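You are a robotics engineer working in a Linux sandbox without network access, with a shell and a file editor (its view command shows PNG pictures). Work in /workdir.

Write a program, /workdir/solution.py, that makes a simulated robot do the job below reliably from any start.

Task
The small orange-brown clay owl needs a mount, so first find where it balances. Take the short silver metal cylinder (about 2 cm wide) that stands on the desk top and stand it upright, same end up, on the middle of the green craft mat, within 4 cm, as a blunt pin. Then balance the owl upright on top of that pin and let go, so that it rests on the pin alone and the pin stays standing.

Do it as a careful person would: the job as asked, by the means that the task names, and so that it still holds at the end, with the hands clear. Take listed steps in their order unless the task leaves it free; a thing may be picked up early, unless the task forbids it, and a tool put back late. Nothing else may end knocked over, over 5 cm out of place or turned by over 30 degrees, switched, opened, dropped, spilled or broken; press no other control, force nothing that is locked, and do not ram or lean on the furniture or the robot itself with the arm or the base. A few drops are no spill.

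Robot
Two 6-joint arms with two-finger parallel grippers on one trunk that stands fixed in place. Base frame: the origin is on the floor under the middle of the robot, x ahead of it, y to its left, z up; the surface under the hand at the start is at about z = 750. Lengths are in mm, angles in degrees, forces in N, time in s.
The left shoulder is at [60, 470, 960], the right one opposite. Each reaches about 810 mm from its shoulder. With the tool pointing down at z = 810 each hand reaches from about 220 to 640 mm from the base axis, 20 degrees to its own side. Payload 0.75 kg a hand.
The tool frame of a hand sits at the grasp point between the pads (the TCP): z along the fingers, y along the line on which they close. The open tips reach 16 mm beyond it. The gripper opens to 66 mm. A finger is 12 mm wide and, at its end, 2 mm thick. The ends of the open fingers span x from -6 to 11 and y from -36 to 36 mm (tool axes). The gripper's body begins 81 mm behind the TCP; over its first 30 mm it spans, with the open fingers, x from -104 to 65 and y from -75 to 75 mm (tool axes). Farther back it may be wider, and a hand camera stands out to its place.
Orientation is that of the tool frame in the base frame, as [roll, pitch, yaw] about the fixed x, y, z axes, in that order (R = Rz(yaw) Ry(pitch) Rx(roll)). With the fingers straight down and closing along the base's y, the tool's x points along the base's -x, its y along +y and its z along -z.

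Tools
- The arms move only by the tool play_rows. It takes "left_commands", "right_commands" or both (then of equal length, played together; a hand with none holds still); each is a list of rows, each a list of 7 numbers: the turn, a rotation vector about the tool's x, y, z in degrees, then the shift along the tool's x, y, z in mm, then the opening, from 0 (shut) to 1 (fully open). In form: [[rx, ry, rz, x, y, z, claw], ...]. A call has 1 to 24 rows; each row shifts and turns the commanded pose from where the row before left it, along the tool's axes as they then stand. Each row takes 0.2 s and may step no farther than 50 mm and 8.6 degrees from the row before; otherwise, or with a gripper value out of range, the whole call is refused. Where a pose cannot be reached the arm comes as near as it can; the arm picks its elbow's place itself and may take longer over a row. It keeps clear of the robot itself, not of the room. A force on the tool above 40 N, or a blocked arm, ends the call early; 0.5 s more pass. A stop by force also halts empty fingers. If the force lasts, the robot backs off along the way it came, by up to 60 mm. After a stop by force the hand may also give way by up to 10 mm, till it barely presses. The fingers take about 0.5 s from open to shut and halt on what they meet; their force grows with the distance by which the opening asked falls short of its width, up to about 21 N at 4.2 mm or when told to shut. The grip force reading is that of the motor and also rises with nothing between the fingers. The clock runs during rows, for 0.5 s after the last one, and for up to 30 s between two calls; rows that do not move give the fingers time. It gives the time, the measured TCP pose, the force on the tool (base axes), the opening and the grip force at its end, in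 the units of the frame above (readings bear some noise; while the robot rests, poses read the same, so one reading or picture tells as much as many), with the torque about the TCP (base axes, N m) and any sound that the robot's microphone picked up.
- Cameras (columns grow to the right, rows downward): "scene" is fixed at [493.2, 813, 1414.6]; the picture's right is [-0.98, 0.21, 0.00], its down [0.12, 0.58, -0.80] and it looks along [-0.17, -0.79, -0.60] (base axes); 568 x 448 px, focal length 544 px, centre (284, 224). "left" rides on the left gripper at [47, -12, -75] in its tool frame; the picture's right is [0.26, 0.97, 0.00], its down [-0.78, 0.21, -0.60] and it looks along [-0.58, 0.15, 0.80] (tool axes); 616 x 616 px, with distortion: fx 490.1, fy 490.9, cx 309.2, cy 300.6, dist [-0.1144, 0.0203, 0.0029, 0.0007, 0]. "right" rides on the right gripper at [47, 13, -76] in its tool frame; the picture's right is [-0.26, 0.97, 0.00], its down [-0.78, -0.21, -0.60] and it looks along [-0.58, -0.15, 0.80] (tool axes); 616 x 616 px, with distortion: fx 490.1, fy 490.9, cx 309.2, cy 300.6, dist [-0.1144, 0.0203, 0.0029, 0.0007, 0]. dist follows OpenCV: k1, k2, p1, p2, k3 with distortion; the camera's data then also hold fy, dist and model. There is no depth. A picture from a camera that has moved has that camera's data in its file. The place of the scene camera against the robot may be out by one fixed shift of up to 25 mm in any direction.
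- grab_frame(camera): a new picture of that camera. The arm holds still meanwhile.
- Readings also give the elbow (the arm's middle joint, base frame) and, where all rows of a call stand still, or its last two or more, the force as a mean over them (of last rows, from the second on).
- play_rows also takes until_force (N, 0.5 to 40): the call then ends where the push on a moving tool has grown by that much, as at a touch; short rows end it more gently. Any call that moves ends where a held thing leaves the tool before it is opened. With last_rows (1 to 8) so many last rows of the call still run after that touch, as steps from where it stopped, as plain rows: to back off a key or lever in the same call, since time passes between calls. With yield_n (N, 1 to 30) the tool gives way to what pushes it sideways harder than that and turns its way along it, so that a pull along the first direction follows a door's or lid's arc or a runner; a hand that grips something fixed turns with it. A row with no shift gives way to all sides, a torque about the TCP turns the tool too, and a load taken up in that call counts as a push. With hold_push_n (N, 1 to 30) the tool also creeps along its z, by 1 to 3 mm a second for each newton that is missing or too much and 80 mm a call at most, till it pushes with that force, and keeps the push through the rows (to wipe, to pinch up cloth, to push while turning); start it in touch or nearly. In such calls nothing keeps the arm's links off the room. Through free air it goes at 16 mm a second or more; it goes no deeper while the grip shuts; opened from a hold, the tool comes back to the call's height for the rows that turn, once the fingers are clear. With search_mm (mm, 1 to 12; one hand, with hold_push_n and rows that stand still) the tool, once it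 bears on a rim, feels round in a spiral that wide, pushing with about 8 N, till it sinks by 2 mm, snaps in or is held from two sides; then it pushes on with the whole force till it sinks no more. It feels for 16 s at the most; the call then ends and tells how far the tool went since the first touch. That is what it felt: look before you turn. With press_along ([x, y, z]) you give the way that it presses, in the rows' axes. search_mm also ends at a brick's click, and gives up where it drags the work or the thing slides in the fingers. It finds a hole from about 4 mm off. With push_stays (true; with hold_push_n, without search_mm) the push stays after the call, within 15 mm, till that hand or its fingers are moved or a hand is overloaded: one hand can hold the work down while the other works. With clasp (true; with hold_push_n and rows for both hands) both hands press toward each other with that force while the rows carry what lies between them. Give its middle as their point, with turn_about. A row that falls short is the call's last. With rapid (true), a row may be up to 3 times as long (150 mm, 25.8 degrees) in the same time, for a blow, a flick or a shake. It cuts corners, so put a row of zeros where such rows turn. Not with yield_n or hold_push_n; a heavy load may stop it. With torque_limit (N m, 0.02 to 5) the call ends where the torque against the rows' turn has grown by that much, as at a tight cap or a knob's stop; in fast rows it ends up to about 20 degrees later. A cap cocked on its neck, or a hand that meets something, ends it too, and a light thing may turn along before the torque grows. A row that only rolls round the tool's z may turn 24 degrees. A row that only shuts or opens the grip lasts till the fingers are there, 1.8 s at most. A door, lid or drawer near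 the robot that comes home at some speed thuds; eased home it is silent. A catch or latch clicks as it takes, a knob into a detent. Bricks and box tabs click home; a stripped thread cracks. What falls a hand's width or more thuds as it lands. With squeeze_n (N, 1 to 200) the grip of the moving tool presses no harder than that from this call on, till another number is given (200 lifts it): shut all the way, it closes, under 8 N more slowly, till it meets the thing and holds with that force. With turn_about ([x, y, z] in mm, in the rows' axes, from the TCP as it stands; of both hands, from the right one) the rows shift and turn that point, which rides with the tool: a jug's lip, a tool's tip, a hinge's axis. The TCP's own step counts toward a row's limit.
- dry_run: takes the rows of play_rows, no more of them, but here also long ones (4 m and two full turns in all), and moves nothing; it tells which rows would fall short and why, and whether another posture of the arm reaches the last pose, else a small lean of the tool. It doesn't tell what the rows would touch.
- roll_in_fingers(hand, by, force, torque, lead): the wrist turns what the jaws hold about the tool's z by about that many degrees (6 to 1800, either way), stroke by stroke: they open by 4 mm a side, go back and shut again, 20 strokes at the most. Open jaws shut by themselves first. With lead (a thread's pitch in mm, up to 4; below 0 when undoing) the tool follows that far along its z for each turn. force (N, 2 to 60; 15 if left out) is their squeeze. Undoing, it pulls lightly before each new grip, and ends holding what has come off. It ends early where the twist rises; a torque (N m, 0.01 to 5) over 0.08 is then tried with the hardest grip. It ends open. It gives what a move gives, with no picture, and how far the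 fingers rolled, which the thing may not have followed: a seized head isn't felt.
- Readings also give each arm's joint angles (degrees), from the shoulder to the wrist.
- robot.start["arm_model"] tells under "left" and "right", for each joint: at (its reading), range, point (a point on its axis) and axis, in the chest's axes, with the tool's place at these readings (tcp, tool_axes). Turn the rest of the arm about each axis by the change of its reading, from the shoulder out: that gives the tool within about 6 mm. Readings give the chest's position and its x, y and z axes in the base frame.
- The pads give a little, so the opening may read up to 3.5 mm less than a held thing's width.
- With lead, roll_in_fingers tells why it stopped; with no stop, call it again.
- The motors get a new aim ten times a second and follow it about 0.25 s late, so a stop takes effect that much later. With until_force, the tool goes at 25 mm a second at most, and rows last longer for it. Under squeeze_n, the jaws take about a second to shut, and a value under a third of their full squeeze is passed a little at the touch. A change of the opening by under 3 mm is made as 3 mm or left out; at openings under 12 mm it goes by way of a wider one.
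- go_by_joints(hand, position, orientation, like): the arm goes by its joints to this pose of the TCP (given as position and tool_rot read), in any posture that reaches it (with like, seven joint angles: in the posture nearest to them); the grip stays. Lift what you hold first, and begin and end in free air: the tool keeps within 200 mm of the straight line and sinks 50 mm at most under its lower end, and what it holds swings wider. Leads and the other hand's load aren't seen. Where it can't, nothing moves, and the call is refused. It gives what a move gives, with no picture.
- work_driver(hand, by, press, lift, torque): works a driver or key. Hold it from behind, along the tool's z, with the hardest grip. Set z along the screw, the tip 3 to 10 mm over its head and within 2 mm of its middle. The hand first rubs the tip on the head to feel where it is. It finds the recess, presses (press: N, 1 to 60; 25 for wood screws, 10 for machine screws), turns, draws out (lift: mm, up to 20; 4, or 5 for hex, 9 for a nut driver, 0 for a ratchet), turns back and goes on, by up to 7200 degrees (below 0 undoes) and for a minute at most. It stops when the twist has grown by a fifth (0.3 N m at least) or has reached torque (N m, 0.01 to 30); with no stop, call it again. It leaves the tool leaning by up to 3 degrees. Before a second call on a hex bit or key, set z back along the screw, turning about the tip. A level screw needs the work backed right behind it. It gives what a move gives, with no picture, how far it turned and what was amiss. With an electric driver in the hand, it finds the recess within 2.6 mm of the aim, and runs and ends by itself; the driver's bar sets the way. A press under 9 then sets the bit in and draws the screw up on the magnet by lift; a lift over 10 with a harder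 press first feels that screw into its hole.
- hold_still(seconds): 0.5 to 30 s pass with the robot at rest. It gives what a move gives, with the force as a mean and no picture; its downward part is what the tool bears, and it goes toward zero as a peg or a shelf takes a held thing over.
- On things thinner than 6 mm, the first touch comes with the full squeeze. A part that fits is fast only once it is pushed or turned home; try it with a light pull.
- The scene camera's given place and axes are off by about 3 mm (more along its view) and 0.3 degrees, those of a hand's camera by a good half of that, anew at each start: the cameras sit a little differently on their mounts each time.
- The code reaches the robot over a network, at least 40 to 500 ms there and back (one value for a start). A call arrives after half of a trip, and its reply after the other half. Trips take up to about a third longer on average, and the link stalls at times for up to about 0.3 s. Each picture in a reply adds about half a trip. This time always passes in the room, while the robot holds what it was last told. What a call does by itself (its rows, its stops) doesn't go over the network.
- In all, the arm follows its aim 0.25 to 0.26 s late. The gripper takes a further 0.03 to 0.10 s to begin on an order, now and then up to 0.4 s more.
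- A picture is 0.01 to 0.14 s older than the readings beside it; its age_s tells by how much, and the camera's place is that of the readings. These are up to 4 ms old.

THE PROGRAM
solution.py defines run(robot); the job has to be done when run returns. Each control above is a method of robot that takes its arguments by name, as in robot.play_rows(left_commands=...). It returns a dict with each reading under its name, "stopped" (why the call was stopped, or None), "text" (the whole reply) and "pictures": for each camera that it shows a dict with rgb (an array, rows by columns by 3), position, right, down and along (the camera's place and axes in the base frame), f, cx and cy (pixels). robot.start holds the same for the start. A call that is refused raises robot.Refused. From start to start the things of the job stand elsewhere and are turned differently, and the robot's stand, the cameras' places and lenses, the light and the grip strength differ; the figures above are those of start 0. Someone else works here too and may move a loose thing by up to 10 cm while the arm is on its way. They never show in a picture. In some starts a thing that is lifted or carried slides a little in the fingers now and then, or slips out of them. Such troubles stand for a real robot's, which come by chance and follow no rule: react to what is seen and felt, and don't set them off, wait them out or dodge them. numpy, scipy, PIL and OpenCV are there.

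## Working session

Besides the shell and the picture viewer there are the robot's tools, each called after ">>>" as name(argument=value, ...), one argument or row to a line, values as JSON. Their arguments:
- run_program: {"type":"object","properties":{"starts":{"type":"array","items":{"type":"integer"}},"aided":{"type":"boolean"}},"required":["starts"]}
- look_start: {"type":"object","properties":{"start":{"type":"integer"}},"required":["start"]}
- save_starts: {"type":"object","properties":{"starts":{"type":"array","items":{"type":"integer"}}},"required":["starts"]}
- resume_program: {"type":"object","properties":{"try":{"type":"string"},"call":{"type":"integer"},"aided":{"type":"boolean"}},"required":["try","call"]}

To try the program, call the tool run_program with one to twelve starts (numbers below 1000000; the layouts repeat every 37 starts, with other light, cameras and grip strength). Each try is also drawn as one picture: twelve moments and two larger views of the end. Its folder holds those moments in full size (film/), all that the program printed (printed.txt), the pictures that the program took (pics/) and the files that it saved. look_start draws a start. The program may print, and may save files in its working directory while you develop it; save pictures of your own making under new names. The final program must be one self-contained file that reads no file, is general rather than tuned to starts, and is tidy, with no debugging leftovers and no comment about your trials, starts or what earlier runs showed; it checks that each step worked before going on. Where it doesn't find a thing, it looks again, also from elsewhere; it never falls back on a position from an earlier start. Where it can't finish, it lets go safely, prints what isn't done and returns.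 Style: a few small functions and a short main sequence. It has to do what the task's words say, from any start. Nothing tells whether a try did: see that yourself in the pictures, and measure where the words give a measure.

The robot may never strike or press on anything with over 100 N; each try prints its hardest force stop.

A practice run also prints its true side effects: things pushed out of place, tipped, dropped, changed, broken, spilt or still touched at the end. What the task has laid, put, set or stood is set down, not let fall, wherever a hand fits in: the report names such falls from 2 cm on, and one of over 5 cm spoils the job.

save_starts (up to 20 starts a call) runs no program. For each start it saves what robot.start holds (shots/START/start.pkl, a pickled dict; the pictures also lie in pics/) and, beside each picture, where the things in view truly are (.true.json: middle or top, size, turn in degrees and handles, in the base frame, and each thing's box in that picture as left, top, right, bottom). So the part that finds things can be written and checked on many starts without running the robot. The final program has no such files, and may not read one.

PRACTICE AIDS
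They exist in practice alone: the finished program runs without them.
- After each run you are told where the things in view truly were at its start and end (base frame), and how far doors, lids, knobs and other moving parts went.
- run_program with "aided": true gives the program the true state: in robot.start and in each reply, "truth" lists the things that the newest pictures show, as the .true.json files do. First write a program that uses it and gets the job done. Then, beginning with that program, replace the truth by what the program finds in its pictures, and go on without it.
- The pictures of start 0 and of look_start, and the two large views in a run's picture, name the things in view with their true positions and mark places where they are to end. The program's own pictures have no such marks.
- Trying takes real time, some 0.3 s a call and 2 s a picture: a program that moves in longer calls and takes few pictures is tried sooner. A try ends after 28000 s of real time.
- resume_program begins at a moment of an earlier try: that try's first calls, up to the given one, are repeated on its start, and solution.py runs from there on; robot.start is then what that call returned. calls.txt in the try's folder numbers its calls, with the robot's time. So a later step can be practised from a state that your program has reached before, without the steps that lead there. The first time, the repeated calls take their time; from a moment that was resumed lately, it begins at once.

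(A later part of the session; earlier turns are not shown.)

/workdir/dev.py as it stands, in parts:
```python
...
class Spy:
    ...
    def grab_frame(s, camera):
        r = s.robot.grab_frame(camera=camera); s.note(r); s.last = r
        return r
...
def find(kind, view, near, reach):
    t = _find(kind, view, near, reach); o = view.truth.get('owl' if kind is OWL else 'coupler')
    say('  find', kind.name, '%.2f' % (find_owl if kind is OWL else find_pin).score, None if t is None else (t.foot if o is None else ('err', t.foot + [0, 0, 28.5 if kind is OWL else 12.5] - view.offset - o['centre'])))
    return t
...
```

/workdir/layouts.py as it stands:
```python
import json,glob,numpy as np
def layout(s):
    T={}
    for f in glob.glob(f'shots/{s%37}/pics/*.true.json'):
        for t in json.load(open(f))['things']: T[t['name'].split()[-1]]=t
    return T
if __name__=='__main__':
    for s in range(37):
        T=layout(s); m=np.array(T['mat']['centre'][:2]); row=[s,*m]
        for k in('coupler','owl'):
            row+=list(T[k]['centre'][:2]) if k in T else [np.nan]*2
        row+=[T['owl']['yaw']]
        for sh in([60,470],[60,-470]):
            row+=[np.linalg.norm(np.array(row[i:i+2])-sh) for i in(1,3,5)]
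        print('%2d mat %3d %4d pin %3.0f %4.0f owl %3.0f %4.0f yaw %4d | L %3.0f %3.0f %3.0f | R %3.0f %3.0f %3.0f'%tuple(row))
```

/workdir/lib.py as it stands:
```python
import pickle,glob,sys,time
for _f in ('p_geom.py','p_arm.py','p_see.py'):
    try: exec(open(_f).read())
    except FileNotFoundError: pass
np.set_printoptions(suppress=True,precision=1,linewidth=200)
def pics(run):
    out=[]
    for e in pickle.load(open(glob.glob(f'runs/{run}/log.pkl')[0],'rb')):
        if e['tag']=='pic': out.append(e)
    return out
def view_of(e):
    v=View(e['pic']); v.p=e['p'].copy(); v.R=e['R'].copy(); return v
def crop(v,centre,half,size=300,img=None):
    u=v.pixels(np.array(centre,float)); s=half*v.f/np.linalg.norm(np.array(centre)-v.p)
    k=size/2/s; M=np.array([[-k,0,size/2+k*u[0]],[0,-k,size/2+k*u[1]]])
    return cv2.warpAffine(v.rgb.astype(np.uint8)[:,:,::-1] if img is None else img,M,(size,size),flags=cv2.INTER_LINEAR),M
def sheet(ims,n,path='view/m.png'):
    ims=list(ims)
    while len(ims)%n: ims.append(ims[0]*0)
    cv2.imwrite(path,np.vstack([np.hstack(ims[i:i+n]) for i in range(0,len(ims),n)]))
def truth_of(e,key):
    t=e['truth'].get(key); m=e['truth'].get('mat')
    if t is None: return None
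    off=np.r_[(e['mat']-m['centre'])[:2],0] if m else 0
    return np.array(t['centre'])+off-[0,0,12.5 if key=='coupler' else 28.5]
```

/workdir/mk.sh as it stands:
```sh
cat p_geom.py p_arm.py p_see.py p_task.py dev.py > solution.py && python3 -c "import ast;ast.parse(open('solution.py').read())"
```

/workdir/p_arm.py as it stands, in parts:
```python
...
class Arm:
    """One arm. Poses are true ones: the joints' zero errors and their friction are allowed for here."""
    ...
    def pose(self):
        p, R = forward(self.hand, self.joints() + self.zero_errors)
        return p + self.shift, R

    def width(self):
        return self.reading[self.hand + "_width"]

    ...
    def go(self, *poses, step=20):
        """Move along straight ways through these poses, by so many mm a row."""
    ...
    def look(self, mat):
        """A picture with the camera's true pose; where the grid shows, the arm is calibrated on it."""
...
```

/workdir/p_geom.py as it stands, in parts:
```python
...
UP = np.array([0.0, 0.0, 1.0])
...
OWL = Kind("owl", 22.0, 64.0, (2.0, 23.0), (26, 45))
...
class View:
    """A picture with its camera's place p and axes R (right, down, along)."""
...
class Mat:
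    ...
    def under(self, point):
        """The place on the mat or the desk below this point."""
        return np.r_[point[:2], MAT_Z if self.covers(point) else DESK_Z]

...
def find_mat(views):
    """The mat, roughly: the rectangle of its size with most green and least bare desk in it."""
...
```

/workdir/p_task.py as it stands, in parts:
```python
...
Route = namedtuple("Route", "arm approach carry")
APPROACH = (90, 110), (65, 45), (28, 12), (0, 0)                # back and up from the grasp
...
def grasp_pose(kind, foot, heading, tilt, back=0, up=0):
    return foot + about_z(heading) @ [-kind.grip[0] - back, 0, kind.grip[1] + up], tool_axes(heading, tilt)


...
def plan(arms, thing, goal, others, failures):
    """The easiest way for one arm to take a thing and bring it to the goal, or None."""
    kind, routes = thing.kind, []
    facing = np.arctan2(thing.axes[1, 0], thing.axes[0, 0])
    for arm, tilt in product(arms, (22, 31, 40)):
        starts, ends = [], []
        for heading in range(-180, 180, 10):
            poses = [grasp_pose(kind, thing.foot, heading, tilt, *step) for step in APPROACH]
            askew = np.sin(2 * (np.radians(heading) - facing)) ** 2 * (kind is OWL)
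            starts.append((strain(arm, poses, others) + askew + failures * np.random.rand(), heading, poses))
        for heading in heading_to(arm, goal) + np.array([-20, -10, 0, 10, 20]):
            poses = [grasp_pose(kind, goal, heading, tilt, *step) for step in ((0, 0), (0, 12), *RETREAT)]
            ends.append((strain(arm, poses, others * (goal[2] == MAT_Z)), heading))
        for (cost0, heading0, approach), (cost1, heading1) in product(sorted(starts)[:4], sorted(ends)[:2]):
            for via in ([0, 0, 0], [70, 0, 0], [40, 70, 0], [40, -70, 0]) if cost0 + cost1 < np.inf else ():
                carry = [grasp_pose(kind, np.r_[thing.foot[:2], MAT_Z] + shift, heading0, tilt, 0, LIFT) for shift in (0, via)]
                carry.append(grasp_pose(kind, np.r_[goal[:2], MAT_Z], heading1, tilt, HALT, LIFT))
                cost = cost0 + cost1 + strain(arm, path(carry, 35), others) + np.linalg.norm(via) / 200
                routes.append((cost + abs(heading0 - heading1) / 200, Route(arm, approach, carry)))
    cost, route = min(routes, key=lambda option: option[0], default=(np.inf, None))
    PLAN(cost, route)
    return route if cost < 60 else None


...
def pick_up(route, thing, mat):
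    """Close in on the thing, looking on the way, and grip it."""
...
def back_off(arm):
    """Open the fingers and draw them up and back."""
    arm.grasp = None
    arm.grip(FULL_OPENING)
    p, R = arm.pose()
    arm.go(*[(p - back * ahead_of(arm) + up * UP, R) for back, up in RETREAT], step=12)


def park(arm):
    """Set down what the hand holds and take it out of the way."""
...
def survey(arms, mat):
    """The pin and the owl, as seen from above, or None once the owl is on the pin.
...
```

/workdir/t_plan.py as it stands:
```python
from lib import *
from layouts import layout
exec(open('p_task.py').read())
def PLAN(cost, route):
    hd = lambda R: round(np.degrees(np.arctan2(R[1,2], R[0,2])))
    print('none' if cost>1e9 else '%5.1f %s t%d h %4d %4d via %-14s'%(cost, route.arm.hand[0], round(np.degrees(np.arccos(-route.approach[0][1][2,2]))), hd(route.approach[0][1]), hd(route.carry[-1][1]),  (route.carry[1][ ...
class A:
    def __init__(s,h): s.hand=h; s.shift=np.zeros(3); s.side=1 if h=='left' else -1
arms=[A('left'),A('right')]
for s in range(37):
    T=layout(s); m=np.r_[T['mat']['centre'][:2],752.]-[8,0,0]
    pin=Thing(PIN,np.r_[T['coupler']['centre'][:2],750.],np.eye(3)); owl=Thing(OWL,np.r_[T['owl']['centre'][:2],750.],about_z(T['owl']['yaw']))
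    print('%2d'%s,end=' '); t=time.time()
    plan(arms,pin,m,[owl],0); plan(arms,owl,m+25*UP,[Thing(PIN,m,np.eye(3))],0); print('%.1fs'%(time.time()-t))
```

```bash
cd /workdir && sed -i 's/others \* (goal\[2\] == MAT_Z)/others if goal[2] == MAT_Z else ()/' p_task.py && python3 t_plan.py && sh mk.sh; nproc
```

```text
 0   4.2 l t22 h -140  -56 via [0. 0.]        |   7.6 l t22 h  -70  -16 via [40. 70.]      | 0.3s
 1  10.1 r t40 h  100   60 via [0. 0.]        |   7.7 r t40 h  150   60 via [0. 0.]        | 0.2s
 2   4.8 l t31 h -140  -63 via [0. 0.]        |   9.4 r t31 h  140   56 via [0. 0.]        | 0.3s
 3   5.1 l t22 h -150  -66 via [70.  0.]      |   4.9 r t22 h  150   59 via [0. 0.]        | 0.4s
 4   5.0 l t31 h -130  -63 via [0. 0.]        |   6.8 l t31 h  -70  -23 via [0. 0.]        | 0.3s
 5   4.3 l t22 h -130  -63 via [0. 0.]        |   8.3 r t40 h  130   72 via [0. 0.]        | 0.3s
 6   3.5 l t22 h -130  -60 via [0. 0.]        |   8.3 l t31 h  -90  -60 via [0. 0.]        | 0.2s
 7   4.3 r t22 h  110   43 via [0. 0.]        |   5.2 r t22 h  150   53 via [0. 0.]        | 0.3s
 8  36.6 l t31 h -120  -40 via [70.  0.]      |  15.6 l t40 h  -80  -60 via [40. 70.]      | 0.2s
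 9   5.2 l t31 h -130  -57 via [0. 0.]        |   8.3 l t31 h  -50  -27 via [0. 0.]        | 0.2s
10   4.8 l t31 h -140  -63 via [0. 0.]        |   6.9 l t31 h  -70  -23 via [0. 0.]        | 0.4s
11  36.5 l t31 h -140  -40 via [0. 0.]        |  11.5 l t40 h  -90  -60 via [0. 0.]        | 0.2s
12   5.0 l t31 h -150  -63 via [0. 0.]        |   5.4 l t31 h -130  -63 via [0. 0.]        | 0.4s
13   5.0 l t31 h -130  -63 via [0. 0.]        |   5.2 l t31 h -120  -63 via [0. 0.]        | 0.4s
14   3.5 r t22 h  140   59 via [0. 0.]        |   4.6 r t22 h  110   59 via [0. 0.]        | 0.3s
15   4.9 l t31 h -140  -69 via [0. 0.]        |   3.8 r t22 h  150   66 via [0. 0.]        | 0.5s
16   5.0 l t31 h -130  -63 via [0. 0.]        |   6.6 l t31 h -100  -63 via [0. 0.]        | 0.4s
17   4.0 l t22 h -160  -66 via [0. 0.]        |   7.6 r t22 h  170   49 via [70.  0.]      | 0.4s
18   4.2 r t22 h  130   59 via [0. 0.]        |   4.3 r t22 h  110   59 via [0. 0.]        | 0.3s
19   3.6 l t22 h -130  -60 via [0. 0.]        |   9.8 l t31 h  -90  -60 via [40. 70.]      | 0.3s
20   5.6 l t22 h -160  -59 via [0. 0.]        |   8.5 l t22 h -140  -59 via [40. 70.]      | 0.3s
21   4.7 r t31 h  130   57 via [0. 0.]        |   5.3 r t31 h  -40   17 via [0. 0.]        | 0.3s
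22   4.0 l t22 h -140  -63 via [0. 0.]        |   4.0 l t22 h -150  -63 via [0. 0.]        | 0.4s
23   5.1 l t31 h -120  -57 via [0. 0.]        |  18.3 l t40 h  -80  -57 via [40. 70.]      | 0.3s
24   8.6 r t40 h  100   60 via [0. 0.]        |   8.7 r t40 h  130   60 via [0. 0.]        | 0.2s
25   8.9 r t40 h  100   60 via [0. 0.]        |   7.9 r t40 h  140   60 via [0. 0.]        | 0.2s
26   8.8 l t40 h -130  -66 via [0. 0.]        |   4.3 r t22 h  110   43 via [0. 0.]        | 0.3s
27   4.8 l t31 h -120  -57 via [0. 0.]        |   6.1 l t31 h -100  -47 via [0. 0.]        | 0.3s
28   3.8 r t22 h   90   59 via [0. 0.]        |   3.8 r t22 h  140   59 via [0. 0.]        | 0.3s
29   4.9 l t31 h -130  -63 via [0. 0.]        |   9.8 r t31 h  120   56 via [70.  0.]      | 0.3s
30   5.2 l t31 h -140  -63 via [0. 0.]        |   4.6 l t31 h -130  -63 via [0. 0.]        | 0.4s
31   5.6 l t31 h -140  -63 via [0. 0.]        |   9.0 r t40 h  150   66 via [0. 0.]        | 0.3s
32   4.4 r t22 h  110   43 via [0. 0.]        |   5.4 r t22 h  140   53 via [0. 0.]        | 0.4s
33   5.7 l t31 h -120  -63 via [0. 0.]        |   4.6 l t31 h -140  -63 via [0. 0.]        | 0.3s
34   6.3 l t22 h -160  -63 via [70.  0.]      |   5.0 l t22 h -150  -63 via [0. 0.]        | 0.4s
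35   3.9 l t22 h -140  -63 via [0. 0.]        |   4.1 l t22 h -120  -63 via [0. 0.]        | 0.4s
36   3.9 r t22 h  140   59 via [0. 0.]        |   3.9 r t22 h  140   59 via [0. 0.]        | 0.3s
2
```

>>> run_program(
  starts=[1,4],
  aided=true,
)

```text
start 1: the program ran to its end; ended at 150 s after 144 calls; force stops 0; side effects: none; picture: runs/013_start1/film.png
truly, at the start (base frame, mm): shaft coupler middle [308.0, 151.0, 762.0], turned -31.0 degrees; green craft mat middle [595.0, -28.0, 751.0], turned -90.0 degrees; clay owl middle [327.0, -147.0, 778.0], turned -112.0 degrees; motor mount middle [449.0, 290.0, 758.0], turned -90.0 degrees; computer mouse middle [415.0, -378.0, 765.0], turned -96.0 degrees; laptop lid middle [440.0, 570.0, 774.0], turned to -0.0 degrees (shut 0.0, open 115.0); laptop middle [440.0, 570.0, 758.0], turned -90.0 degrees; filament tube middle [606.0, -444.0, 1097.0]
truly, at the end (base frame, mm): shaft coupler middle [584.0, -31.0, 764.0], turned -67.0 degrees; green craft mat middle [595.0, -28.0, 751.0], turned -90.0 degrees; clay owl middle [585.0, -32.0, 805.0], turned 149.0 degrees; computer mouse middle [415.0, -378.0, 765.0], turned -96.0 degrees; filament tube middle [606.0, -444.0, 1097.0]; motor mount middle [449.0, 290.0, 758.0], turned -90.0 degrees
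truly, parts that move: laptop lid turns from 0 (shut) to 115 (open) degrees: -0 at the start, -0 to -0 on the way, -0 at the end; belt tension knob turns from 0 (shut) to 360 (open) degrees: 0 at the start, 0 to 0 on the way, 0 at the end; desk printer print head slides from 0 (shut) to 140 (open) mm: 0 at the start, 0 to 0 on the way, 0 at the end; desk printer gantry slides from 0 (shut) to 240 (open) mm: -0 at the start, -0 to -0 on the way, -0 at the end; desk printer bed slides from 0 (shut) to 110 (open) mm: 0 at the start, 0 to 0 on the way, 0 at the end; green organiser box left clip turns from 0 (shut) to 80 (open) degrees: 0 at the start, 0 to 0 on the way, 0 at the end; green organiser box right clip turns from 0 (shut) to 80 (open) degrees: 0 at the start, 0 to 0 on the way, 0 at the end; green organiser box lid turns from 0 (shut) to 110 (open) degrees: -0 at the start, -0 to -0 on the way, -0 at the end
Done: the owl rests on the cylinder in the middle of the mat.

start 4: the program ran to its end; ended at 365 s after 334 calls; force stops 0; side effects: clay owl is still touched; picture: runs/013_start4/film.png
truly, at the start (base frame, mm): shaft coupler middle [303.0, 169.0, 762.0], turned 1.0 degrees; green craft mat middle [545.0, 22.0, 751.0], turned -90.0 degrees; clay owl middle [332.0, -144.0, 778.0], turned 110.0 degrees; motor mount middle [399.0, 340.0, 758.0], turned -90.0 degrees; computer mouse middle [365.0, -328.0, 765.0], turned -96.0 degrees; filament tube middle [556.0, -394.0, 1097.0]
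truly, at the end (base frame, mm): shaft coupler middle [531.0, 25.0, 764.0], turned 138.0 degrees; green craft mat middle [545.0, 22.0, 751.0], turned -90.0 degrees; clay owl middle [375.0, -104.0, 781.0], turned 90.0 degrees; computer mouse middle [365.0, -328.0, 765.0], turned -96.0 degrees; filament tube middle [556.0, -394.0, 1097.0]; belt tension knob middle [305.0, -587.0, 800.0], turned to 0.0 degrees (shut 0.0, open 360.0); desk printer print head middle [537.0, -554.0, 924.0], slid to 0.0 (shut 0.0, open 140.0); short black lead middle [289.0, -586.0, 752.0]; orange test lead middle [744.0, -260.0, 753.0]; motor mount middle [399.0, 340.0, 758.0], turned -90.0 degrees; print head cable middle [596.0, -597.0, 1103.0]; desk printer gantry middle [591.0, -554.0, 896.0], slid to -0.0 (shut 0.0, open 240.0); black build plate middle [530.0, -599.0, 854.0], turned -90.0 degrees; desk printer bed middle [538.0, -597.0, 846.0], slid to 0.0 (shut 0.0, open 110.0)
truly, parts that move: laptop lid turns from 0 (shut) to 115 (open) degrees: -0 at the start, -0 to -0 on the way, -0 at the end; belt tension knob turns from 0 (shut) to 360 (open) degrees: 0 at the start, 0 to 0 on the way, 0 at the end; desk printer print head slides from 0 (shut) to 140 (open) mm: 0 at the start, 0 to 0 on the way, 0 at the end; desk printer gantry slides from 0 (shut) to 240 (open) mm: -0 at the start, -0 to -0 on the way, -0 at the end; desk printer bed slides from 0 (shut) to 110 (open) mm: 0 at the start, 0 to 0 on the way, 0 at the end; green organiser box right clip turns from 0 (shut) to 80 (open) degrees: 0 at the start, 0 to 0 on the way, 0 at the end; green organiser box lid turns from 0 (shut) to 110 (open) degrees: -0 at the start, -0 to -0 on the way, -0 at the end
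Trouble: the cylinder has slid in the fingers
Trouble: the owl has slid in the fingers
Trouble: the owl has slid in the fingers
Trouble: the owl has slid in the fingers
Trouble: the owl has slid in the fingers
Trouble: the owl has slid in the fingers
Trouble: the left hand was stopped: stopped in row 6 (left hand): the held thing left the tool; the commanded pose is now the measured one
```

```bash
cd /workdir && grep -v '^look' runs/013_start4/say.txt | cut -c1-170 | grep -v ' go ' 
```

```text
  find cylinder 1.10 ('err', array([0.9, 1. , 1.5]))
  find cylinder 0.68 ('err', array([ 0.7, -2. ,  1.5]))
  find owl 1.00 ('err', array([1.1, 1.1, 0.8]))
  find owl 0.99 ('err', array([ 0.8, -0.4,  0.6]))
plan 4.6 left tilt 22 heading -140 -44 via [0. 0. 0.]
  find cylinder 1.15 ('err', array([0.9, 0.6, 0.5]))
  find cylinder 1.16 ('err', array([1.3, 0.1, 0.5]))
  find cylinder 1.14 ('err', array([1.5, 1. , 0.5]))
  held cylinder w 18.0 slid [-5.8 -2.4 -3.1] foot z 14.2 lean 0 ('err', array([-3.1, -3.2, -3.3]), 0)
  held cylinder w 18.0 slid [-7.3 -4.8 -5.1] foot z 14.5 lean 0 ('err', array([-4.4, -5.2, -5. ]), 0)
  held cylinder w 18.0 slid [-5.4 -6.2 -5.1] foot z 17.4 lean 0 ('err', array([-2.8, -6.4, -5.1]), 1)
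  held cylinder w 18.0 slid [-3.9 -7.8 -6.8] foot z 15.4 lean 0 ('err', array([-0.8, -7.5, -4.1]), 3)
  held cylinder w 18.0 slid [ -0.5 -12.4 -10.4] foot z 14.2 lean 0 ('err', array([  2.4, -11.6,  -7.3]), 3)
TROUBLE the cylinder has slid in the fingers
  find cylinder 1.09 ('err', array([0.8, 1.5, 1.5]))
  find cylinder 0.65 ('err', array([ 0.4, -1.3,  1.5]))
  find owl 1.00 ('err', array([1. , 0.9, 0.9]))
  find owl 0.99 ('err', array([ 0.7, -0.3,  0.7]))
plan 4.7 left tilt 22 heading -130 -44 via [0. 0. 0.]
  find cylinder 1.15 ('err', array([1.2, 0.7, 0.5]))
  find cylinder 1.14 ('err', array([1.1, 1. , 0.5]))
  find cylinder 1.14 ('err', array([1. , 1.2, 0.5]))
  held cylinder w 18.0 slid [-0.8 -2.7 -1.4] foot z 15.1 lean 0 ('err', array([-0.4, -2.7, -1.4]), 0)
  held cylinder w 18.0 slid [-1.9 -3.6 -2.4] foot z 16.6 lean 0 ('err', array([-0.6, -3.6, -2.9]), 0)
  held cylinder w 18.0 slid [-1.4 -1.3 -1.3] foot z 18.5 lean 0 ('err', array([-0.4, -1.2, -1. ]), 0)
  held cylinder w 18.0 slid [ 0.  -8.7 -5.4] foot z 12.2 lean 0 ('err', array([ 0.6, -8. , -5.3]), 0)
  held cylinder w 18.0 slid [ 1.8 -7.6 -5.3] foot z 17.0 lean 0 ('err', array([ 2.1, -7.5, -5.5]), 0)
  held cylinder w 18.0 slid [ 4.5 -9.1 -5.9] foot z 15.8 lean 0 ('err', array([ 5. , -7.7, -5.7]), 0)
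  held cylinder w 18.0 slid [ 5.9 -7.  -5.7] foot z 16.5 lean 0 ('err', array([ 6.1, -6. , -6. ]), 0)
  held cylinder w 18.0 slid [ 6.5 -4.8 -4.9] foot z 18.1 lean 0 ('err', array([ 7. , -3.9, -4.4]), 0)
  find cylinder 1.04 ('err', array([ 1.7, -0.7, -0.5]))
  find cylinder 0.97 ('err', array([ 1.7,  1.5, -0.5]))
  find owl 0.99 ('err', array([1. , 0.1, 0.9]))
  find owl 1.00 ('err', array([ 0.7, -0.5,  0.8]))
plan 7.2 left tilt 31 heading -70 -24 via [0. 0. 0.]
  find owl 1.00 ('err', array([ 0.8,  0.3, -0. ]))
  find owl 0.99 ('err', array([ 0.9,  0.1, -0.1]))
  find owl 0.98 ('err', array([ 0.9, -0.1, -0.1]))
  held owl w 32.4 slid [ -2.9  -1.6 -15.7] foot z -1.2 lean 6 ('err', array([ 0.3,  0.7, -0.8]), 6)
TROUBLE the owl has slid in the fingers
  find cylinder 1.03 ('err', array([ 1.7, -0.7, -0.5]))
  find cylinder 0.98 ('err', array([ 1.6,  1.6, -0.5]))
  find owl 1.00 ('err', array([0.8, 1.1, 0.8]))
  find owl 0.99 ('err', array([ 0.7, -0.2,  0.7]))
plan 7.0 left tilt 31 heading -80 -64 via [0. 0. 0.]
  find owl 0.98 ('err', array([ 0.8,  0.6, -0. ]))
  find owl 0.96 ('err', array([0.7, 0.9, 0.5]))
  find owl 0.97 ('err', array([0.7, 0.9, 0.2]))
  held owl w 33.2 slid [-2.  -0.2  0.5] foot z 16.2 lean 2 ('err', array([ 0.8,  0.5, -0.3]), 0)
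  held owl w 33.2 slid [-2.1 -0.2  0.6] foot z 17.3 lean 1 ('err', array([ 0.7,  0.3, -0.3]), 0)
  held owl w 33.2 slid [-2.2 -0.5  0.3] foot z 17.1 lean 2 ('err', array([ 1.3, -0.1, -0.4]), 0)
  held owl w 30.8 slid [ -3.6  -3.5 -18.9] foot z 1.1 lean 11 ('err', array([ 2.1, -1. , -0.9]), 7)
TROUBLE the owl has slid in the fingers
  find cylinder 1.05 ('err', array([ 1.7, -0.7, -0.5]))
  find cylinder 0.98 ('err', array([ 1.5,  1.8, -0.5]))
  find owl 0.99 ('err', array([1. , 1.4, 1. ]))
  find owl 0.99 ('err', array([ 0.4, -0.5,  0.7]))
plan 6.5 left tilt 31 heading -90 -64 via [0. 0. 0.]
  find owl 0.99 ('err', array([ 0.4, -0. , -0.2]))
  find owl 0.98 ('err', array([0.4, 0.4, 0.6]))
  find owl 0.97 ('err', array([0.3, 0.8, 0.7]))
  held owl w 32.8 slid [-1.2 -1.2  0.2] foot z 15.2 lean 1 ('err', array([ 0.5, -0.2, -0.3]), 1)
  held owl w 32.8 slid [-0.9 -1.1 -0.1] foot z 19.7 lean 1 ('err', array([1. , 0.9, 0.2]), 1)
  held owl w 28.0 slid [ -0.7  -8.8 -18.5] foot z 1.5 lean 9 ('err', array([ 0.3,  0.8, -0.3]), 7)
TROUBLE the owl has slid in the fingers
  find cylinder 1.05 ('err', array([ 1.6, -0.6, -0.5]))
  find cylinder 0.99 ('err', array([ 1.4,  1.7, -0.5]))
  find owl 1.00 ('err', array([1.5, 1.3, 0.9]))
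  find owl 0.99 ('err', array([ 1.3, -0.7,  1. ]))
plan 7.6 left tilt 31 heading -90 -64 via [0. 0. 0.]
  find owl 0.97 ('err', array([1.1, 0.9, 0.3]))
  find owl 0.96 ('err', array([1.1, 0.8, 0.6]))
  find owl 0.94 ('err', array([1. , 0.7, 0.6]))
  held owl w 33.6 slid [-0.7 -0.7 -0.2] foot z 16.6 lean 2 ('err', array([ 0.9,  0.8, -0.9]), 0)
  held owl w 33.6 slid [-1.1 -0.7 -0.3] foot z 17.0 lean 2 ('err', array([ 0.4,  0.9, -0.5]), 0)
  held owl w 31.2 slid [  1.4  -7.7 -19.3] foot z -0.0 lean 3 ('err', array([ 1.2,  0.7, -0.5]), 3)
TROUBLE the owl has slid in the fingers
  find cylinder 1.03 ('err', array([ 1.7, -0.7, -0.5]))
  find cylinder 0.99 ('err', array([ 1.5,  1.5, -0.5]))
  find owl 0.99 ('err', array([0.9, 1.2, 0.9]))
  find owl 0.97 ('err', array([ 0.6, -1. ,  0.9]))
plan 6.7 left tilt 31 heading -80 -64 via [0. 0. 0.]
  find owl 0.99 ('err', array([ 0.5, -0.4, -0.4]))
  find owl 0.98 ('err', array([0.3, 0.1, 0.3]))
  find owl 0.95 ('err', array([0.2, 0.6, 0.4]))
  held owl w 32.0 slid [ -0.8  -0.7 -18.1] foot z -1.3 lean 1 ('err', array([ 0.6, -0. , -0.8]), 0)
TROUBLE the owl has slid in the fingers
  find cylinder 1.04 ('err', array([ 1.7, -0.9, -0.5]))
  find cylinder 0.97 ('err', array([ 1.6,  1.6, -0.5]))
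  find owl 0.98 ('err', array([1.3, 2. , 0.9]))
  find owl 0.99 ('err', array([ 1.1, -0.8,  1. ]))
plan 7.5 left tilt 31 heading -80 -64 via [0. 0. 0.]
  find owl 0.99 ('err', array([ 0.9,  0.3, -0. ]))
  find owl 0.98 ('err', array([0.9, 0.3, 0.2]))
  find owl 0.97 ('err', array([0.9, 0.5, 0.3]))
  held owl w 33.2 slid [-1.1 -0.2  0.4] foot z 16.0 lean 2 ('err', array([ 1.2,  0.3, -0.6]), 0)
  held owl w 33.2 slid [-0.8 -0.4  0.1] foot z 17.7 lean 1 ('err', array([ 0.5, -0.1, -0.8]), 0)
!! play_rows t: 364.9
left_position: [369.0, -95.5, 803.7]
left_tool_rot: stopped in row 6 (left hand): the held thing left the tool; the commanded pose is now the measured one []
TROUBLE the left hand was stopped: stopped in row 6 (left hand): the held thing left the tool; the commanded pose is now the measured one
```

View /workdir/runs/013_start4/film.png

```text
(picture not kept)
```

```bash
cd /workdir && cat > t_ff.py <<'E'
from lib import *
for run in sys.argv[1:]:
    print(run)
    for e in pics(run):
        h=e['h']; r=e['reading']
        if e['width']<60:
            o=e['truth'].get('owl'); p,R=e['tool']
            off=np.r_[(e['mat']-e['truth']['mat']['centre'])[:2],0] if 'mat' in e['truth'] else 0
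            print('%6.1f'%e['t'],h,'w',e['width'],'ff',r[h+'_finger_force'],'tcp',p, o and (np.array(o['centre'])+off-p)@R, o and o.get('tilt'), o and round(o['yaw']-np.degrees(np.arctan2(R[1,1],R[0,1])))%180)
E
python3 t_ff.py 013_start4 013_start1 011_start4; cat runs/013_start4/calls.txt | sed -n 118,150p | cut -c1-150
```

```text
013_start4
  27.4 left w 18.0 ff 9.0 tcp [303.8 159.6 790.7] [-167.5  256.5   80.3] 0 160
  28.9 left w 18.0 ff 9.7 tcp [302.  161.1 793. ] [-165.8  259.2   82.1] 0 160
  32.2 left w 18.0 ff 9.7 tcp [334.2 141.7 795.9] [-226.3  159.5  111.2] 0 144
  35.0 left w 18.0 ff 9.7 tcp [364.5 126.4 795.6] [-252.5   51.5  122.7] 0 128
  37.7 left w 18.0 ff 9.8 tcp [395.  108.4 797.9] [-239.7  -58.8  118.3] 0 112
  75.9 left w 18.0 ff 10.4 tcp [327.3 151.4 789.4] [-214.9  197.    98.1] 0 150
  77.5 left w 18.0 ff 9.7 tcp [328.2 150.5 792. ] [-213.1  196.2  101.4] 0 150
  80.3 left w 18.0 ff 9.6 tcp [353.8 135.3 792.7] [-248.3  101.9  117.3] 0 136
  83.1 left w 18.0 ff 10.1 tcp [379.6 118.  790.6] [-254.1    4.6  115.8] 0 122
  87.1 left w 18.0 ff 9.7 tcp [407.  103.5 795.3] [-230.4  -92.3  111.6] 0 107
  89.8 left w 18.0 ff 9.6 tcp [434.   87.6 794.6] [-180.1 -174.5   90.3] 0 93
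  92.6 left w 18.0 ff 10.0 tcp [458.8  71.6 795.1] [-109.6 -231.5   62.2] 0 78
  95.4 left w 18.0 ff 9.5 tcp [485.3  56.  795.9] [ -25.4 -262.3   29.6] 0 64
 134.4 left w 32.4 ff 7.5 tcp [ 325.6 -152.8  789.7] [ 2.   0.2 10.1] 6 89
 172.7 left w 33.2 ff 9.9 tcp [ 327.2 -154.4  790.8] [-5.3 -0.7 -4. ] 0 98
 174.4 left w 33.2 ff 10.0 tcp [ 328.3 -154.8  791.7] [-5.1 -0.7 -4.3] 0 98
 177.0 left w 33.2 ff 10.2 tcp [ 365.7 -110.8  791.9] [-4.9 -1.2 -4.2] 0 97
 179.7 left w 30.8 ff 9.3 tcp [396.6 -67.8 795.1] [ 1.4 -0.4 14.5] 7 92
 228.5 left w 32.8 ff 9.9 tcp [ 332.3 -141.9  796.8] [-1.3 -0.3  1.7] 1 98
 230.2 left w 32.8 ff 9.9 tcp [ 332.7 -144.   801.6] [-1.7 -0.7  2.9] 1 98
 233.4 left w 28.0 ff 9.5 tcp [373.6 -91.1 801.8] [ 5.2 -0.3 20.1] 7 102
 274.6 left w 33.6 ff 9.7 tcp [ 332.7 -145.3  790.7] [-5.2 -0.6 -5.3] 0 107
 276.3 left w 33.6 ff 9.8 tcp [ 333.6 -145.3  791.2] [-4.9 -0.6 -4.9] 0 107
 279.1 left w 31.2 ff 9.8 tcp [374.  -91.2 793.3] [-1.1 -0.9 15. ] 3 101
 320.0 left w 32.0 ff 9.3 tcp [ 335.6 -145.5  792.2] [ 4.1  0.  11.8] 0 100
 359.8 left w 33.2 ff 9.7 tcp [ 333.7 -147.1  791.4] [-5.2 -1.2 -3.3] 0 100
 361.4 left w 33.2 ff 10.3 tcp [ 333.7 -147.5  793.5] [-5.  -0.1 -3.4] 0 100
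013_start1
  27.0 right w 17.7 ff 10.2 tcp [311.8 144.9 793.9] [ 234.9   33.1 -175.5] 0 58
  28.5 right w 17.7 ff 10.5 tcp [315.5 145.8 792.4] [ 233.    33.2 -178.9] 0 58
  31.2 right w 17.7 ff 10.4 tcp [364.9  98.9 792.2] [ 197.6   41.9 -148.1] 0 66
  34.0 right w 17.9 ff 10.4 tcp [412.8  52.9 790.5] [ 169.    57.6 -124.7] 0 74
  36.7 right w 17.9 ff 10.8 tcp [461.9   7.  793.5] [ 149.5   88.1 -106.5] 0 82
  39.5 right w 17.7 ff 10.4 tcp [509.2 -39.8 793.2] [139.1 122.8 -95.6] 0 90
  42.3 right w 17.7 ff 10.6 tcp [561.3 -84.3 794.7] [142.5 164.1 -99.2] 0 99
  80.7 right w 38.7 ff 10.8 tcp [ 334.6 -151.7  789. ] [-6.5  1.5 -6.6] 0 9
  82.3 right w 38.7 ff 10.4 tcp [ 334.9 -151.7  789. ] [-6.7  1.7 -6.5] 0 9
  85.0 right w 38.7 ff 10.4 tcp [ 365.7 -139.8  787.1] [-5.5  1.3 -7.1] 0 9
  87.8 right w 38.7 ff 11.0 tcp [ 396.6 -131.4  787.2] [-5.5  1.1 -7. ] 1 10
  90.6 right w 38.7 ff 10.9 tcp [ 426.4 -120.5  787.6] [-6.2  1.9 -6. ] 0 10
  93.4 right w 38.7 ff 11.1 tcp [ 456.5 -110.   788. ] [-5.6  1.4 -7.1] 0 9
  96.3 right w 38.7 ff 10.8 tcp [489.4 -98.6 789.5] [-5.7  0.7 -6.5] 1 10
  99.2 right w 38.7 ff 10.3 tcp [518.9 -89.8 787.6] [-5.3  1.6 -6.6] 0 9
 102.0 right w 38.7 ff 10.8 tcp [549.7 -80.4 787.4] [-4.9  1.5 -7.1] 0 10
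 102.0 right w 38.7 ff 10.8 tcp [549.9 -80.4 787.1] [-6.1  1.5 -6.7] 0 10
 102.0 right w 38.7 ff 10.8 tcp [550.  -80.4 787.1] [-6.1  1.5 -6.8] 0 10
 114.4 right w 38.7 ff 10.3 tcp [549.1 -79.  810.7] [-5.5  1.4 -6.4] 0 10
 117.9 right w 38.7 ff 10.3 tcp [588.8 -35.1 806.9] [-5.5  0.6 -7.3] 0 10
 120.0 right w 38.7 ff 10.6 tcp [587.5 -36.4 797.3] [-5.5  0.6 -6.8] 1 10
 122.2 right w 38.7 ff 10.4 tcp [589.5 -35.8 805.7] [-6.2  0.8 -7.1] 0 10
 124.5 right w 38.7 ff 10.3 tcp [590.1 -35.5 798.8] [-5.5  1.  -7.4] 1 10
 126.8 right w 38.7 ff 10.6 tcp [590.6 -34.3 797.3] [-4.9  1.4 -7.2] 1 10
011_start4
  53.0 left w 18.0 ff 10.0 tcp [530.   16.1 787.5] [  26.3 -265.     0.1] 0 64
  56.5 left w 18.0 ff 9.7 tcp [527.9  13.7 777.2] [  24.7 -261.7   -8.2] 0 64
 108.8 right w 33.2 ff 9.9 tcp [508.8 -48.9 784.9] [-0.5 -0.3  2.9] 1 84
 121.4 right w 33.2 ff 10.2 tcp [507.3 -49.7 818. ] [ 0.6 -0.4  2.1] 1 85
 130.6 right w 33.2 ff 10.0 tcp [531.9   6.5 815.2] [ 0.7 -0.9  2.3] 1 85
 135.6 right w 33.2 ff 10.3 tcp [532.5   6.6 811.4] [-0.5 -0.8  2.3] 1 85
 137.8 right w 33.2 ff 10.5 tcp [532.1   5.6 809. ] [ 0.1 -0.2  2.6] 0 85
 140.0 right w 33.2 ff 10.2 tcp [531.8   5.4 807.5] [-0.4 -0.4  2.4] 1 85
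118 129.1 s play_rows
119 132.7 s play_rows
120 132.9 s dry_run
121 134.4 s play_rows
122 134.5 s grab_frame
123 135.1 s dry_run
124 136.3 s play_rows
125 136.5 s dry_run
126 137.9 s play_rows
127 138.1 s dry_run
128 139.9 s play_rows
129 141.2 s play_rows
130 141.3 s dry_run
131 145.0 s play_rows
132 147.0 s go_by_joints
133 147.9 s go_by_joints
134 148.1 s grab_frame
135 149.8 s go_by_joints
136 149.9 s grab_frame
137 151.7 s go_by_joints
138 153.2 s go_by_joints
139 153.4 s grab_frame
140 155.0 s go_by_joints
141 158.8 s go_by_joints
142 158.9 s grab_frame
143 159.9 s dry_run
144 162.1 s play_rows
145 162.3 s grab_frame
146 163.1 s dry_run
147 165.0 s play_rows
148 165.2 s grab_frame
149 166.1 s dry_run
150 167.8 s play_rows
```

```bash
cd /workdir && cat > x_slip.py <<'E'

def run(robot):
    global SQUEEZE
    arms = [Arm(robot, hand) for hand in ("left", "right")]
    for arm in arms: park(arm)
    mat = find_mat([View(robot.grab_frame(camera="scene")["pictures"]["scene"])])
    pin, owl = survey(arms, mat)
    arm = arms[1]
    for trial, (sq, hd) in enumerate(TRIALS):
        SQUEEZE = sq
        facing = np.degrees(np.arctan2(owl.axes[1, 0], owl.axes[0, 0]))
        heading = min((facing + hd + 180 * k for k in range(-3, 4)), key=lambda h: abs(h - 140))
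        heading = float(np.clip(heading, 80, 195))
        route = Route(arm, [grasp_pose(OWL, owl.foot, heading, 31, *s) for s in APPROACH], None)
        try:
            pick_up(route, owl, mat)
            g = arm.grasp; foot = g.spot; p0, R0 = arm.pose(); res = []
            for k in range(7):
                arm.go((p0 + [40 * (k % 2), 0, 19], R0), step=10)
                arm.look(mat); p, R = arm.pose()
                o = robot.now.get('owl'); off = np.r_[(mat.middle - robot.truth['mat']['centre'])[:2], 0]
                res.append('%.0f/%.0f' % ((np.array(o['centre']) + off - p)[2], o['tilt']))
                if o['centre'][2] < 783: break
            print('sq', sq, 'hd', hd, 'askew', round(heading - facing) % 180, 'w', arm.width(), 'ff', arm.reading['right_finger_force'], res)
            arm.go((arm.pose()[0] - (o['centre'][2] - 778) * UP, R0), step=4)
        except Trouble as t: print(sq, hd, t)
        back_off(arm)
        owl = find(OWL, arm.look(mat), mat.under(owl.foot), 60)
        if owl is None: return
        owl = owl._replace(foot=mat.under(owl.foot))
TRIALS = [(200, 0), (200, 90), (12, 90), (200, 0), (200, 90), (12, 90), (200, 0), (200, 90), (12, 0)]
E
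cat p_geom.py p_arm.py p_see.py p_task.py x_slip.py dev.py > solution.py
```

```text
(no output)
```

>>> run_program(
  starts=[4],
  aided=true,
)

```text
start 4: the program ran to its end; ended at 93 s after 86 calls; force stops 0; side effects: none; picture: runs/014_start4/film.png
truly, at the start (base frame, mm): shaft coupler middle [303.0, 169.0, 762.0], turned 1.0 degrees; green craft mat middle [545.0, 22.0, 751.0], turned -90.0 degrees; clay owl middle [332.0, -144.0, 778.0], turned 110.0 degrees; motor mount middle [399.0, 340.0, 758.0], turned -90.0 degrees; computer mouse middle [365.0, -328.0, 765.0], turned -96.0 degrees; filament tube middle [556.0, -394.0, 1097.0]
truly, at the end (base frame, mm): shaft coupler middle [303.0, 169.0, 762.0], turned 1.0 degrees; green craft mat middle [546.0, 22.0, 751.0], turned -90.0 degrees; clay owl middle [377.0, -140.0, 780.0], turned 113.0 degrees; filament tube middle [556.0, -394.0, 1097.0]; feeder tube middle [705.0, -335.0, 1129.0]; print head cable middle [596.0, -597.0, 1103.0]; desk printer print head middle [537.0, -554.0, 924.0], slid to 0.0 (shut 0.0, open 140.0); motor mount middle [399.0, 340.0, 758.0], turned -90.0 degrees; computer mouse middle [365.0, -328.0, 765.0], turned -96.0 degrees; desk printer gantry middle [591.0, -554.0, 896.0], slid to -0.0 (shut 0.0, open 240.0); black build plate middle [530.0, -599.0, 854.0], turned -90.0 degrees; desk printer bed middle [538.0, -597.0, 846.0], slid to 0.0 (shut 0.0, open 110.0); laptop lid middle [390.0, 620.0, 774.0], turned to -0.0 degrees (shut 0.0, open 115.0); laptop middle [390.0, 620.0, 758.0], turned -90.0 degrees; belt tension knob middle [305.0, -587.0, 800.0], turned to 0.0 degrees (shut 0.0, open 360.0)
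truly, parts that move: laptop lid turns from 0 (shut) to 115 (open) degrees: -0 at the start, -0 to -0 on the way, -0 at the end; belt tension knob turns from 0 (shut) to 360 (open) degrees: 0 at the start, 0 to 0 on the way, 0 at the end; desk printer print head slides from 0 (shut) to 140 (open) mm: 0 at the start, 0 to 0 on the way, 0 at the end; desk printer gantry slides from 0 (shut) to 240 (open) mm: -0 at the start, -0 to -0 on the way, -0 at the end; desk printer bed slides from 0 (shut) to 110 (open) mm: 0 at the start, 0 to 0 on the way, 0 at the end
sq 200 hd 0 askew 0 w 32.8 ff 33.1 ['6/0', '7/0', '7/0', '7/0', '7/0', '7/0', '7/0']
200 90 the right hand does not reach there
12 90 the right hand does not reach there
sq 200 hd 0 askew 0 w 31.6 ff 33.7 ['6/0', '-10/0']
200 90 the right hand does not reach there
12 90 the right hand does not reach there
```

```bash
cd /workdir && cat > x_slip.py <<'E'

def run(robot):
    global SQUEEZE
    arms = [Arm(robot, hand) for hand in ("left", "right")]
    for arm in arms: park(arm)
    mat = find_mat([View(robot.grab_frame(camera="scene")["pictures"]["scene"])])
    pin, owl = survey(arms, mat)
    arm = arms[1]
    for trial, (sq, hd) in enumerate(TRIALS):
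        SQUEEZE = sq
        facing = np.degrees(np.arctan2(owl.axes[1, 0], owl.axes[0, 0]))
        heading = min((facing + hd + 180 * k for k in range(-3, 4)), key=lambda h: abs(h - 110))
        heading = float(np.clip(heading, 60, 160))
        route = Route(arm, [grasp_pose(OWL, owl.foot, heading, 31, *s) for s in APPROACH], None)
        try:
            pick_up(route, owl, mat)
            g = arm.grasp; foot = g.spot; p0, R0 = arm.pose(); res = []; t0 = arm.reading['t']
            sx = 1 if p0[0] < 430 else -1
            for k in range(7):
                arm.go((p0 + [sx * 40 * (k % 2), 0, 38], R0), step=10)
                arm.look(mat); p, R = arm.pose()
                o = robot.now.get('owl'); off = np.r_[(mat.middle - robot.truth['mat']['centre'])[:2], 0]
                res.append('%.0f/%.0f' % ((np.array(o['centre']) + off - p)[2], o['tilt']))
                if o['centre'][2] < 783: break
            print('sq', sq, 'hd', hd, 'askew', round(heading - facing) % 180, 'w', arm.width(), 'ff', arm.reading['right_finger_force'], res)
            arm.go((arm.pose()[0] - (o['centre'][2] - 778) * UP, R0), step=4)
        except Trouble as t:
            arm.look(mat); o = robot.now.get('owl')
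            print(sq, hd, res, 'dt %.1f' % (arm.reading['t'] - t0), t, arm.width(), o and (o['centre'], o['tilt']))
        back_off(arm)
        owl = find(OWL, arm.look(mat), mat.under(owl.foot), 60)
        if owl is None: return
        owl = owl._replace(foot=mat.under(owl.foot))
TRIALS = [(12, 0)] * 8
E
cat p_geom.py p_arm.py p_see.py p_task.py x_slip.py dev.py > solution.py
```

```text
(no output)
```

>>> run_program(
  starts=[4,1],
  aided=true,
)

```text
start 4: the program ran to its end; ended at 287 s after 276 calls; force stops 0; side effects: none; picture: runs/015_start4/film.png
truly, at the start (base frame, mm): shaft coupler middle [303.0, 169.0, 762.0], turned 1.0 degrees; green craft mat middle [545.0, 22.0, 751.0], turned -90.0 degrees; clay owl middle [332.0, -144.0, 778.0], turned 110.0 degrees; motor mount middle [399.0, 340.0, 758.0], turned -90.0 degrees; computer mouse middle [365.0, -328.0, 765.0], turned -96.0 degrees; filament tube middle [556.0, -394.0, 1097.0]
truly, at the end (base frame, mm): shaft coupler middle [303.0, 169.0, 762.0], turned 1.0 degrees; green craft mat middle [545.0, 22.0, 751.0], turned -90.0 degrees; clay owl middle [386.0, -125.0, 780.0], turned 105.0 degrees; computer mouse middle [365.0, -328.0, 765.0], turned -96.0 degrees; filament tube middle [556.0, -394.0, 1097.0]; motor mount middle [399.0, 340.0, 758.0], turned -90.0 degrees; orange test lead middle [744.0, -260.0, 753.0]; desk printer print head middle [537.0, -554.0, 924.0], slid to 0.0 (shut 0.0, open 140.0); desk printer gantry middle [591.0, -554.0, 896.0], slid to -0.0 (shut 0.0, open 240.0); feeder tube middle [705.0, -335.0, 1129.0]; laptop lid middle [390.0, 620.0, 774.0], turned to -0.0 degrees (shut 0.0, open 115.0); desk printer bed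 middle [538.0, -597.0, 846.0], slid to 0.0 (shut 0.0, open 110.0); laptop middle [390.0, 620.0, 758.0], turned -90.0 degrees; black build plate middle [530.0, -599.0, 854.0], turned -90.0 degrees; short black lead middle [289.0, -586.0, 752.0]
truly, parts that move: laptop lid turns from 0 (shut) to 115 (open) degrees: -0 at the start, -0 to -0 on the way, -0 at the end; belt tension knob turns from 0 (shut) to 360 (open) degrees: 0 at the start, 0 to 0 on the way, 0 at the end; desk printer print head slides from 0 (shut) to 140 (open) mm: 0 at the start, 0 to 0 on the way, 0 at the end; desk printer gantry slides from 0 (shut) to 240 (open) mm: -0 at the start, -0 to -0 on the way, -0 at the end; desk printer bed slides from 0 (shut) to 110 (open) mm: 0 at the start, 0 to 0 on the way, 0 at the end
12 0 ['6/1'] dt 4.9 the right hand was stopped: stopped in row 5 (right hand): the held thing left the tool; the commanded pose is now the measured one 28.0 ([373.0, -141.0, 781.0], 5)
sq 12 hd 0 askew 0 w 33.2 ff 10.3 ['8/0', '7/1', '7/0', '7/1', '7/0', '8/0', '7/0']
sq 12 hd 0 askew 0 w 33.2 ff 9.5 ['5/0', '5/0', '6/0', '6/0', '5/0', '5/0', '5/0']
sq 12 hd 0 askew 0 w 32.8 ff 9.5 ['6/0', '5/0', '5/0', '5/0', '6/0', '5/1', '5/1']
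sq 12 hd 0 askew 0 w 33.2 ff 9.2 ['7/0', '5/0', '6/0', '6/0', '6/0', '6/0', '6/0']
sq 12 hd 0 askew 0 w 33.2 ff 10.0 ['7/0', '7/0', '7/0', '7/0', '7/0', '6/0', '7/0']
12 0 [] dt 2.4 the right hand was stopped: stopped in row 5 (right hand): the held thing left the tool; the commanded pose is now the measured one 27.6 ([384.0, -127.0, 782.0], 6)
sq 12 hd 0 askew 0 w 33.2 ff 9.8 ['5/0', '6/0', '5/0', '6/0', '6/0', '5/0', '5/0']

start 1: the program ran to its end; ended at 151 s after 141 calls; force stops 0; side effects: clay owl tipped; picture: runs/015_start1/film.png
truly, at the start (base frame, mm): shaft coupler middle [308.0, 151.0, 762.0], turned -31.0 degrees; green craft mat middle [595.0, -28.0, 751.0], turned -90.0 degrees; clay owl middle [327.0, -147.0, 778.0], turned -112.0 degrees; motor mount middle [449.0, 290.0, 758.0], turned -90.0 degrees; computer mouse middle [415.0, -378.0, 765.0], turned -96.0 degrees; laptop lid middle [440.0, 570.0, 774.0], turned to -0.0 degrees (shut 0.0, open 115.0); laptop middle [440.0, 570.0, 758.0], turned -90.0 degrees; filament tube middle [606.0, -444.0, 1097.0]
truly, at the end (base frame, mm): shaft coupler middle [308.0, 151.0, 762.0], turned -31.0 degrees; green craft mat middle [595.0, -28.0, 751.0], turned -90.0 degrees; clay owl middle [386.0, -101.0, 769.0], turned -20.0 degrees; computer mouse middle [415.0, -378.0, 765.0], turned -96.0 degrees; filament tube middle [606.0, -444.0, 1097.0]; motor mount middle [449.0, 290.0, 758.0], turned -90.0 degrees; laptop lid middle [440.0, 570.0, 774.0], turned to -0.0 degrees (shut 0.0, open 115.0); laptop middle [440.0, 570.0, 758.0], turned -90.0 degrees
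truly, parts that move: laptop lid turns from 0 (shut) to 115 (open) degrees: -0 at the start, -0 to -0 on the way, -0 at the end; belt tension knob turns from 0 (shut) to 360 (open) degrees: 0 at the start, 0 to 0 on the way, 0 at the end; desk printer print head slides from 0 (shut) to 140 (open) mm: 0 at the start, 0 to 0 on the way, 0 at the end; desk printer gantry slides from 0 (shut) to 240 (open) mm: -0 at the start, -0 to -0 on the way, -0 at the end; desk printer bed slides from 0 (shut) to 110 (open) mm: 0 at the start, 0 to 0 on the way, 0 at the end
sq 12 hd 0 askew 0 w 32.5 ff 11.1 ['3/1', '3/1', '0/1', '0/2', '1/2', '-5/2', '-5/2']
sq 12 hd 0 askew 0 w 33.0 ff 10.6 ['7/0', '6/0', '6/0', '5/0', '6/0', '6/0', '6/0']
12 0 ['5/1'] dt 5.2 the right hand was stopped: stopped in row 5 (right hand): the held thing left the tool; the commanded pose is now the measured one 0.0 ([386.0, -101.0, 769.0], 94)
12 0 ['5/1'] dt 12.5 the owl is not where it was 65.5 ([386.0, -101.0, 769.0], 94)
12 0 ['5/1'] dt 20.4 the owl is not where it was 65.5 ([386.0, -101.0, 769.0], 94)
12 0 ['5/1'] dt 28.4 the owl is not where it was 65.5 ([386.0, -101.0, 769.0], 94)
12 0 ['5/1'] dt 36.3 the owl is not where it was 65.5 ([386.0, -101.0, 769.0], 94)
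12 0 ['5/1'] dt 44.3 the owl is not where it was 65.5 ([386.0, -101.0, 769.0], 94)
```

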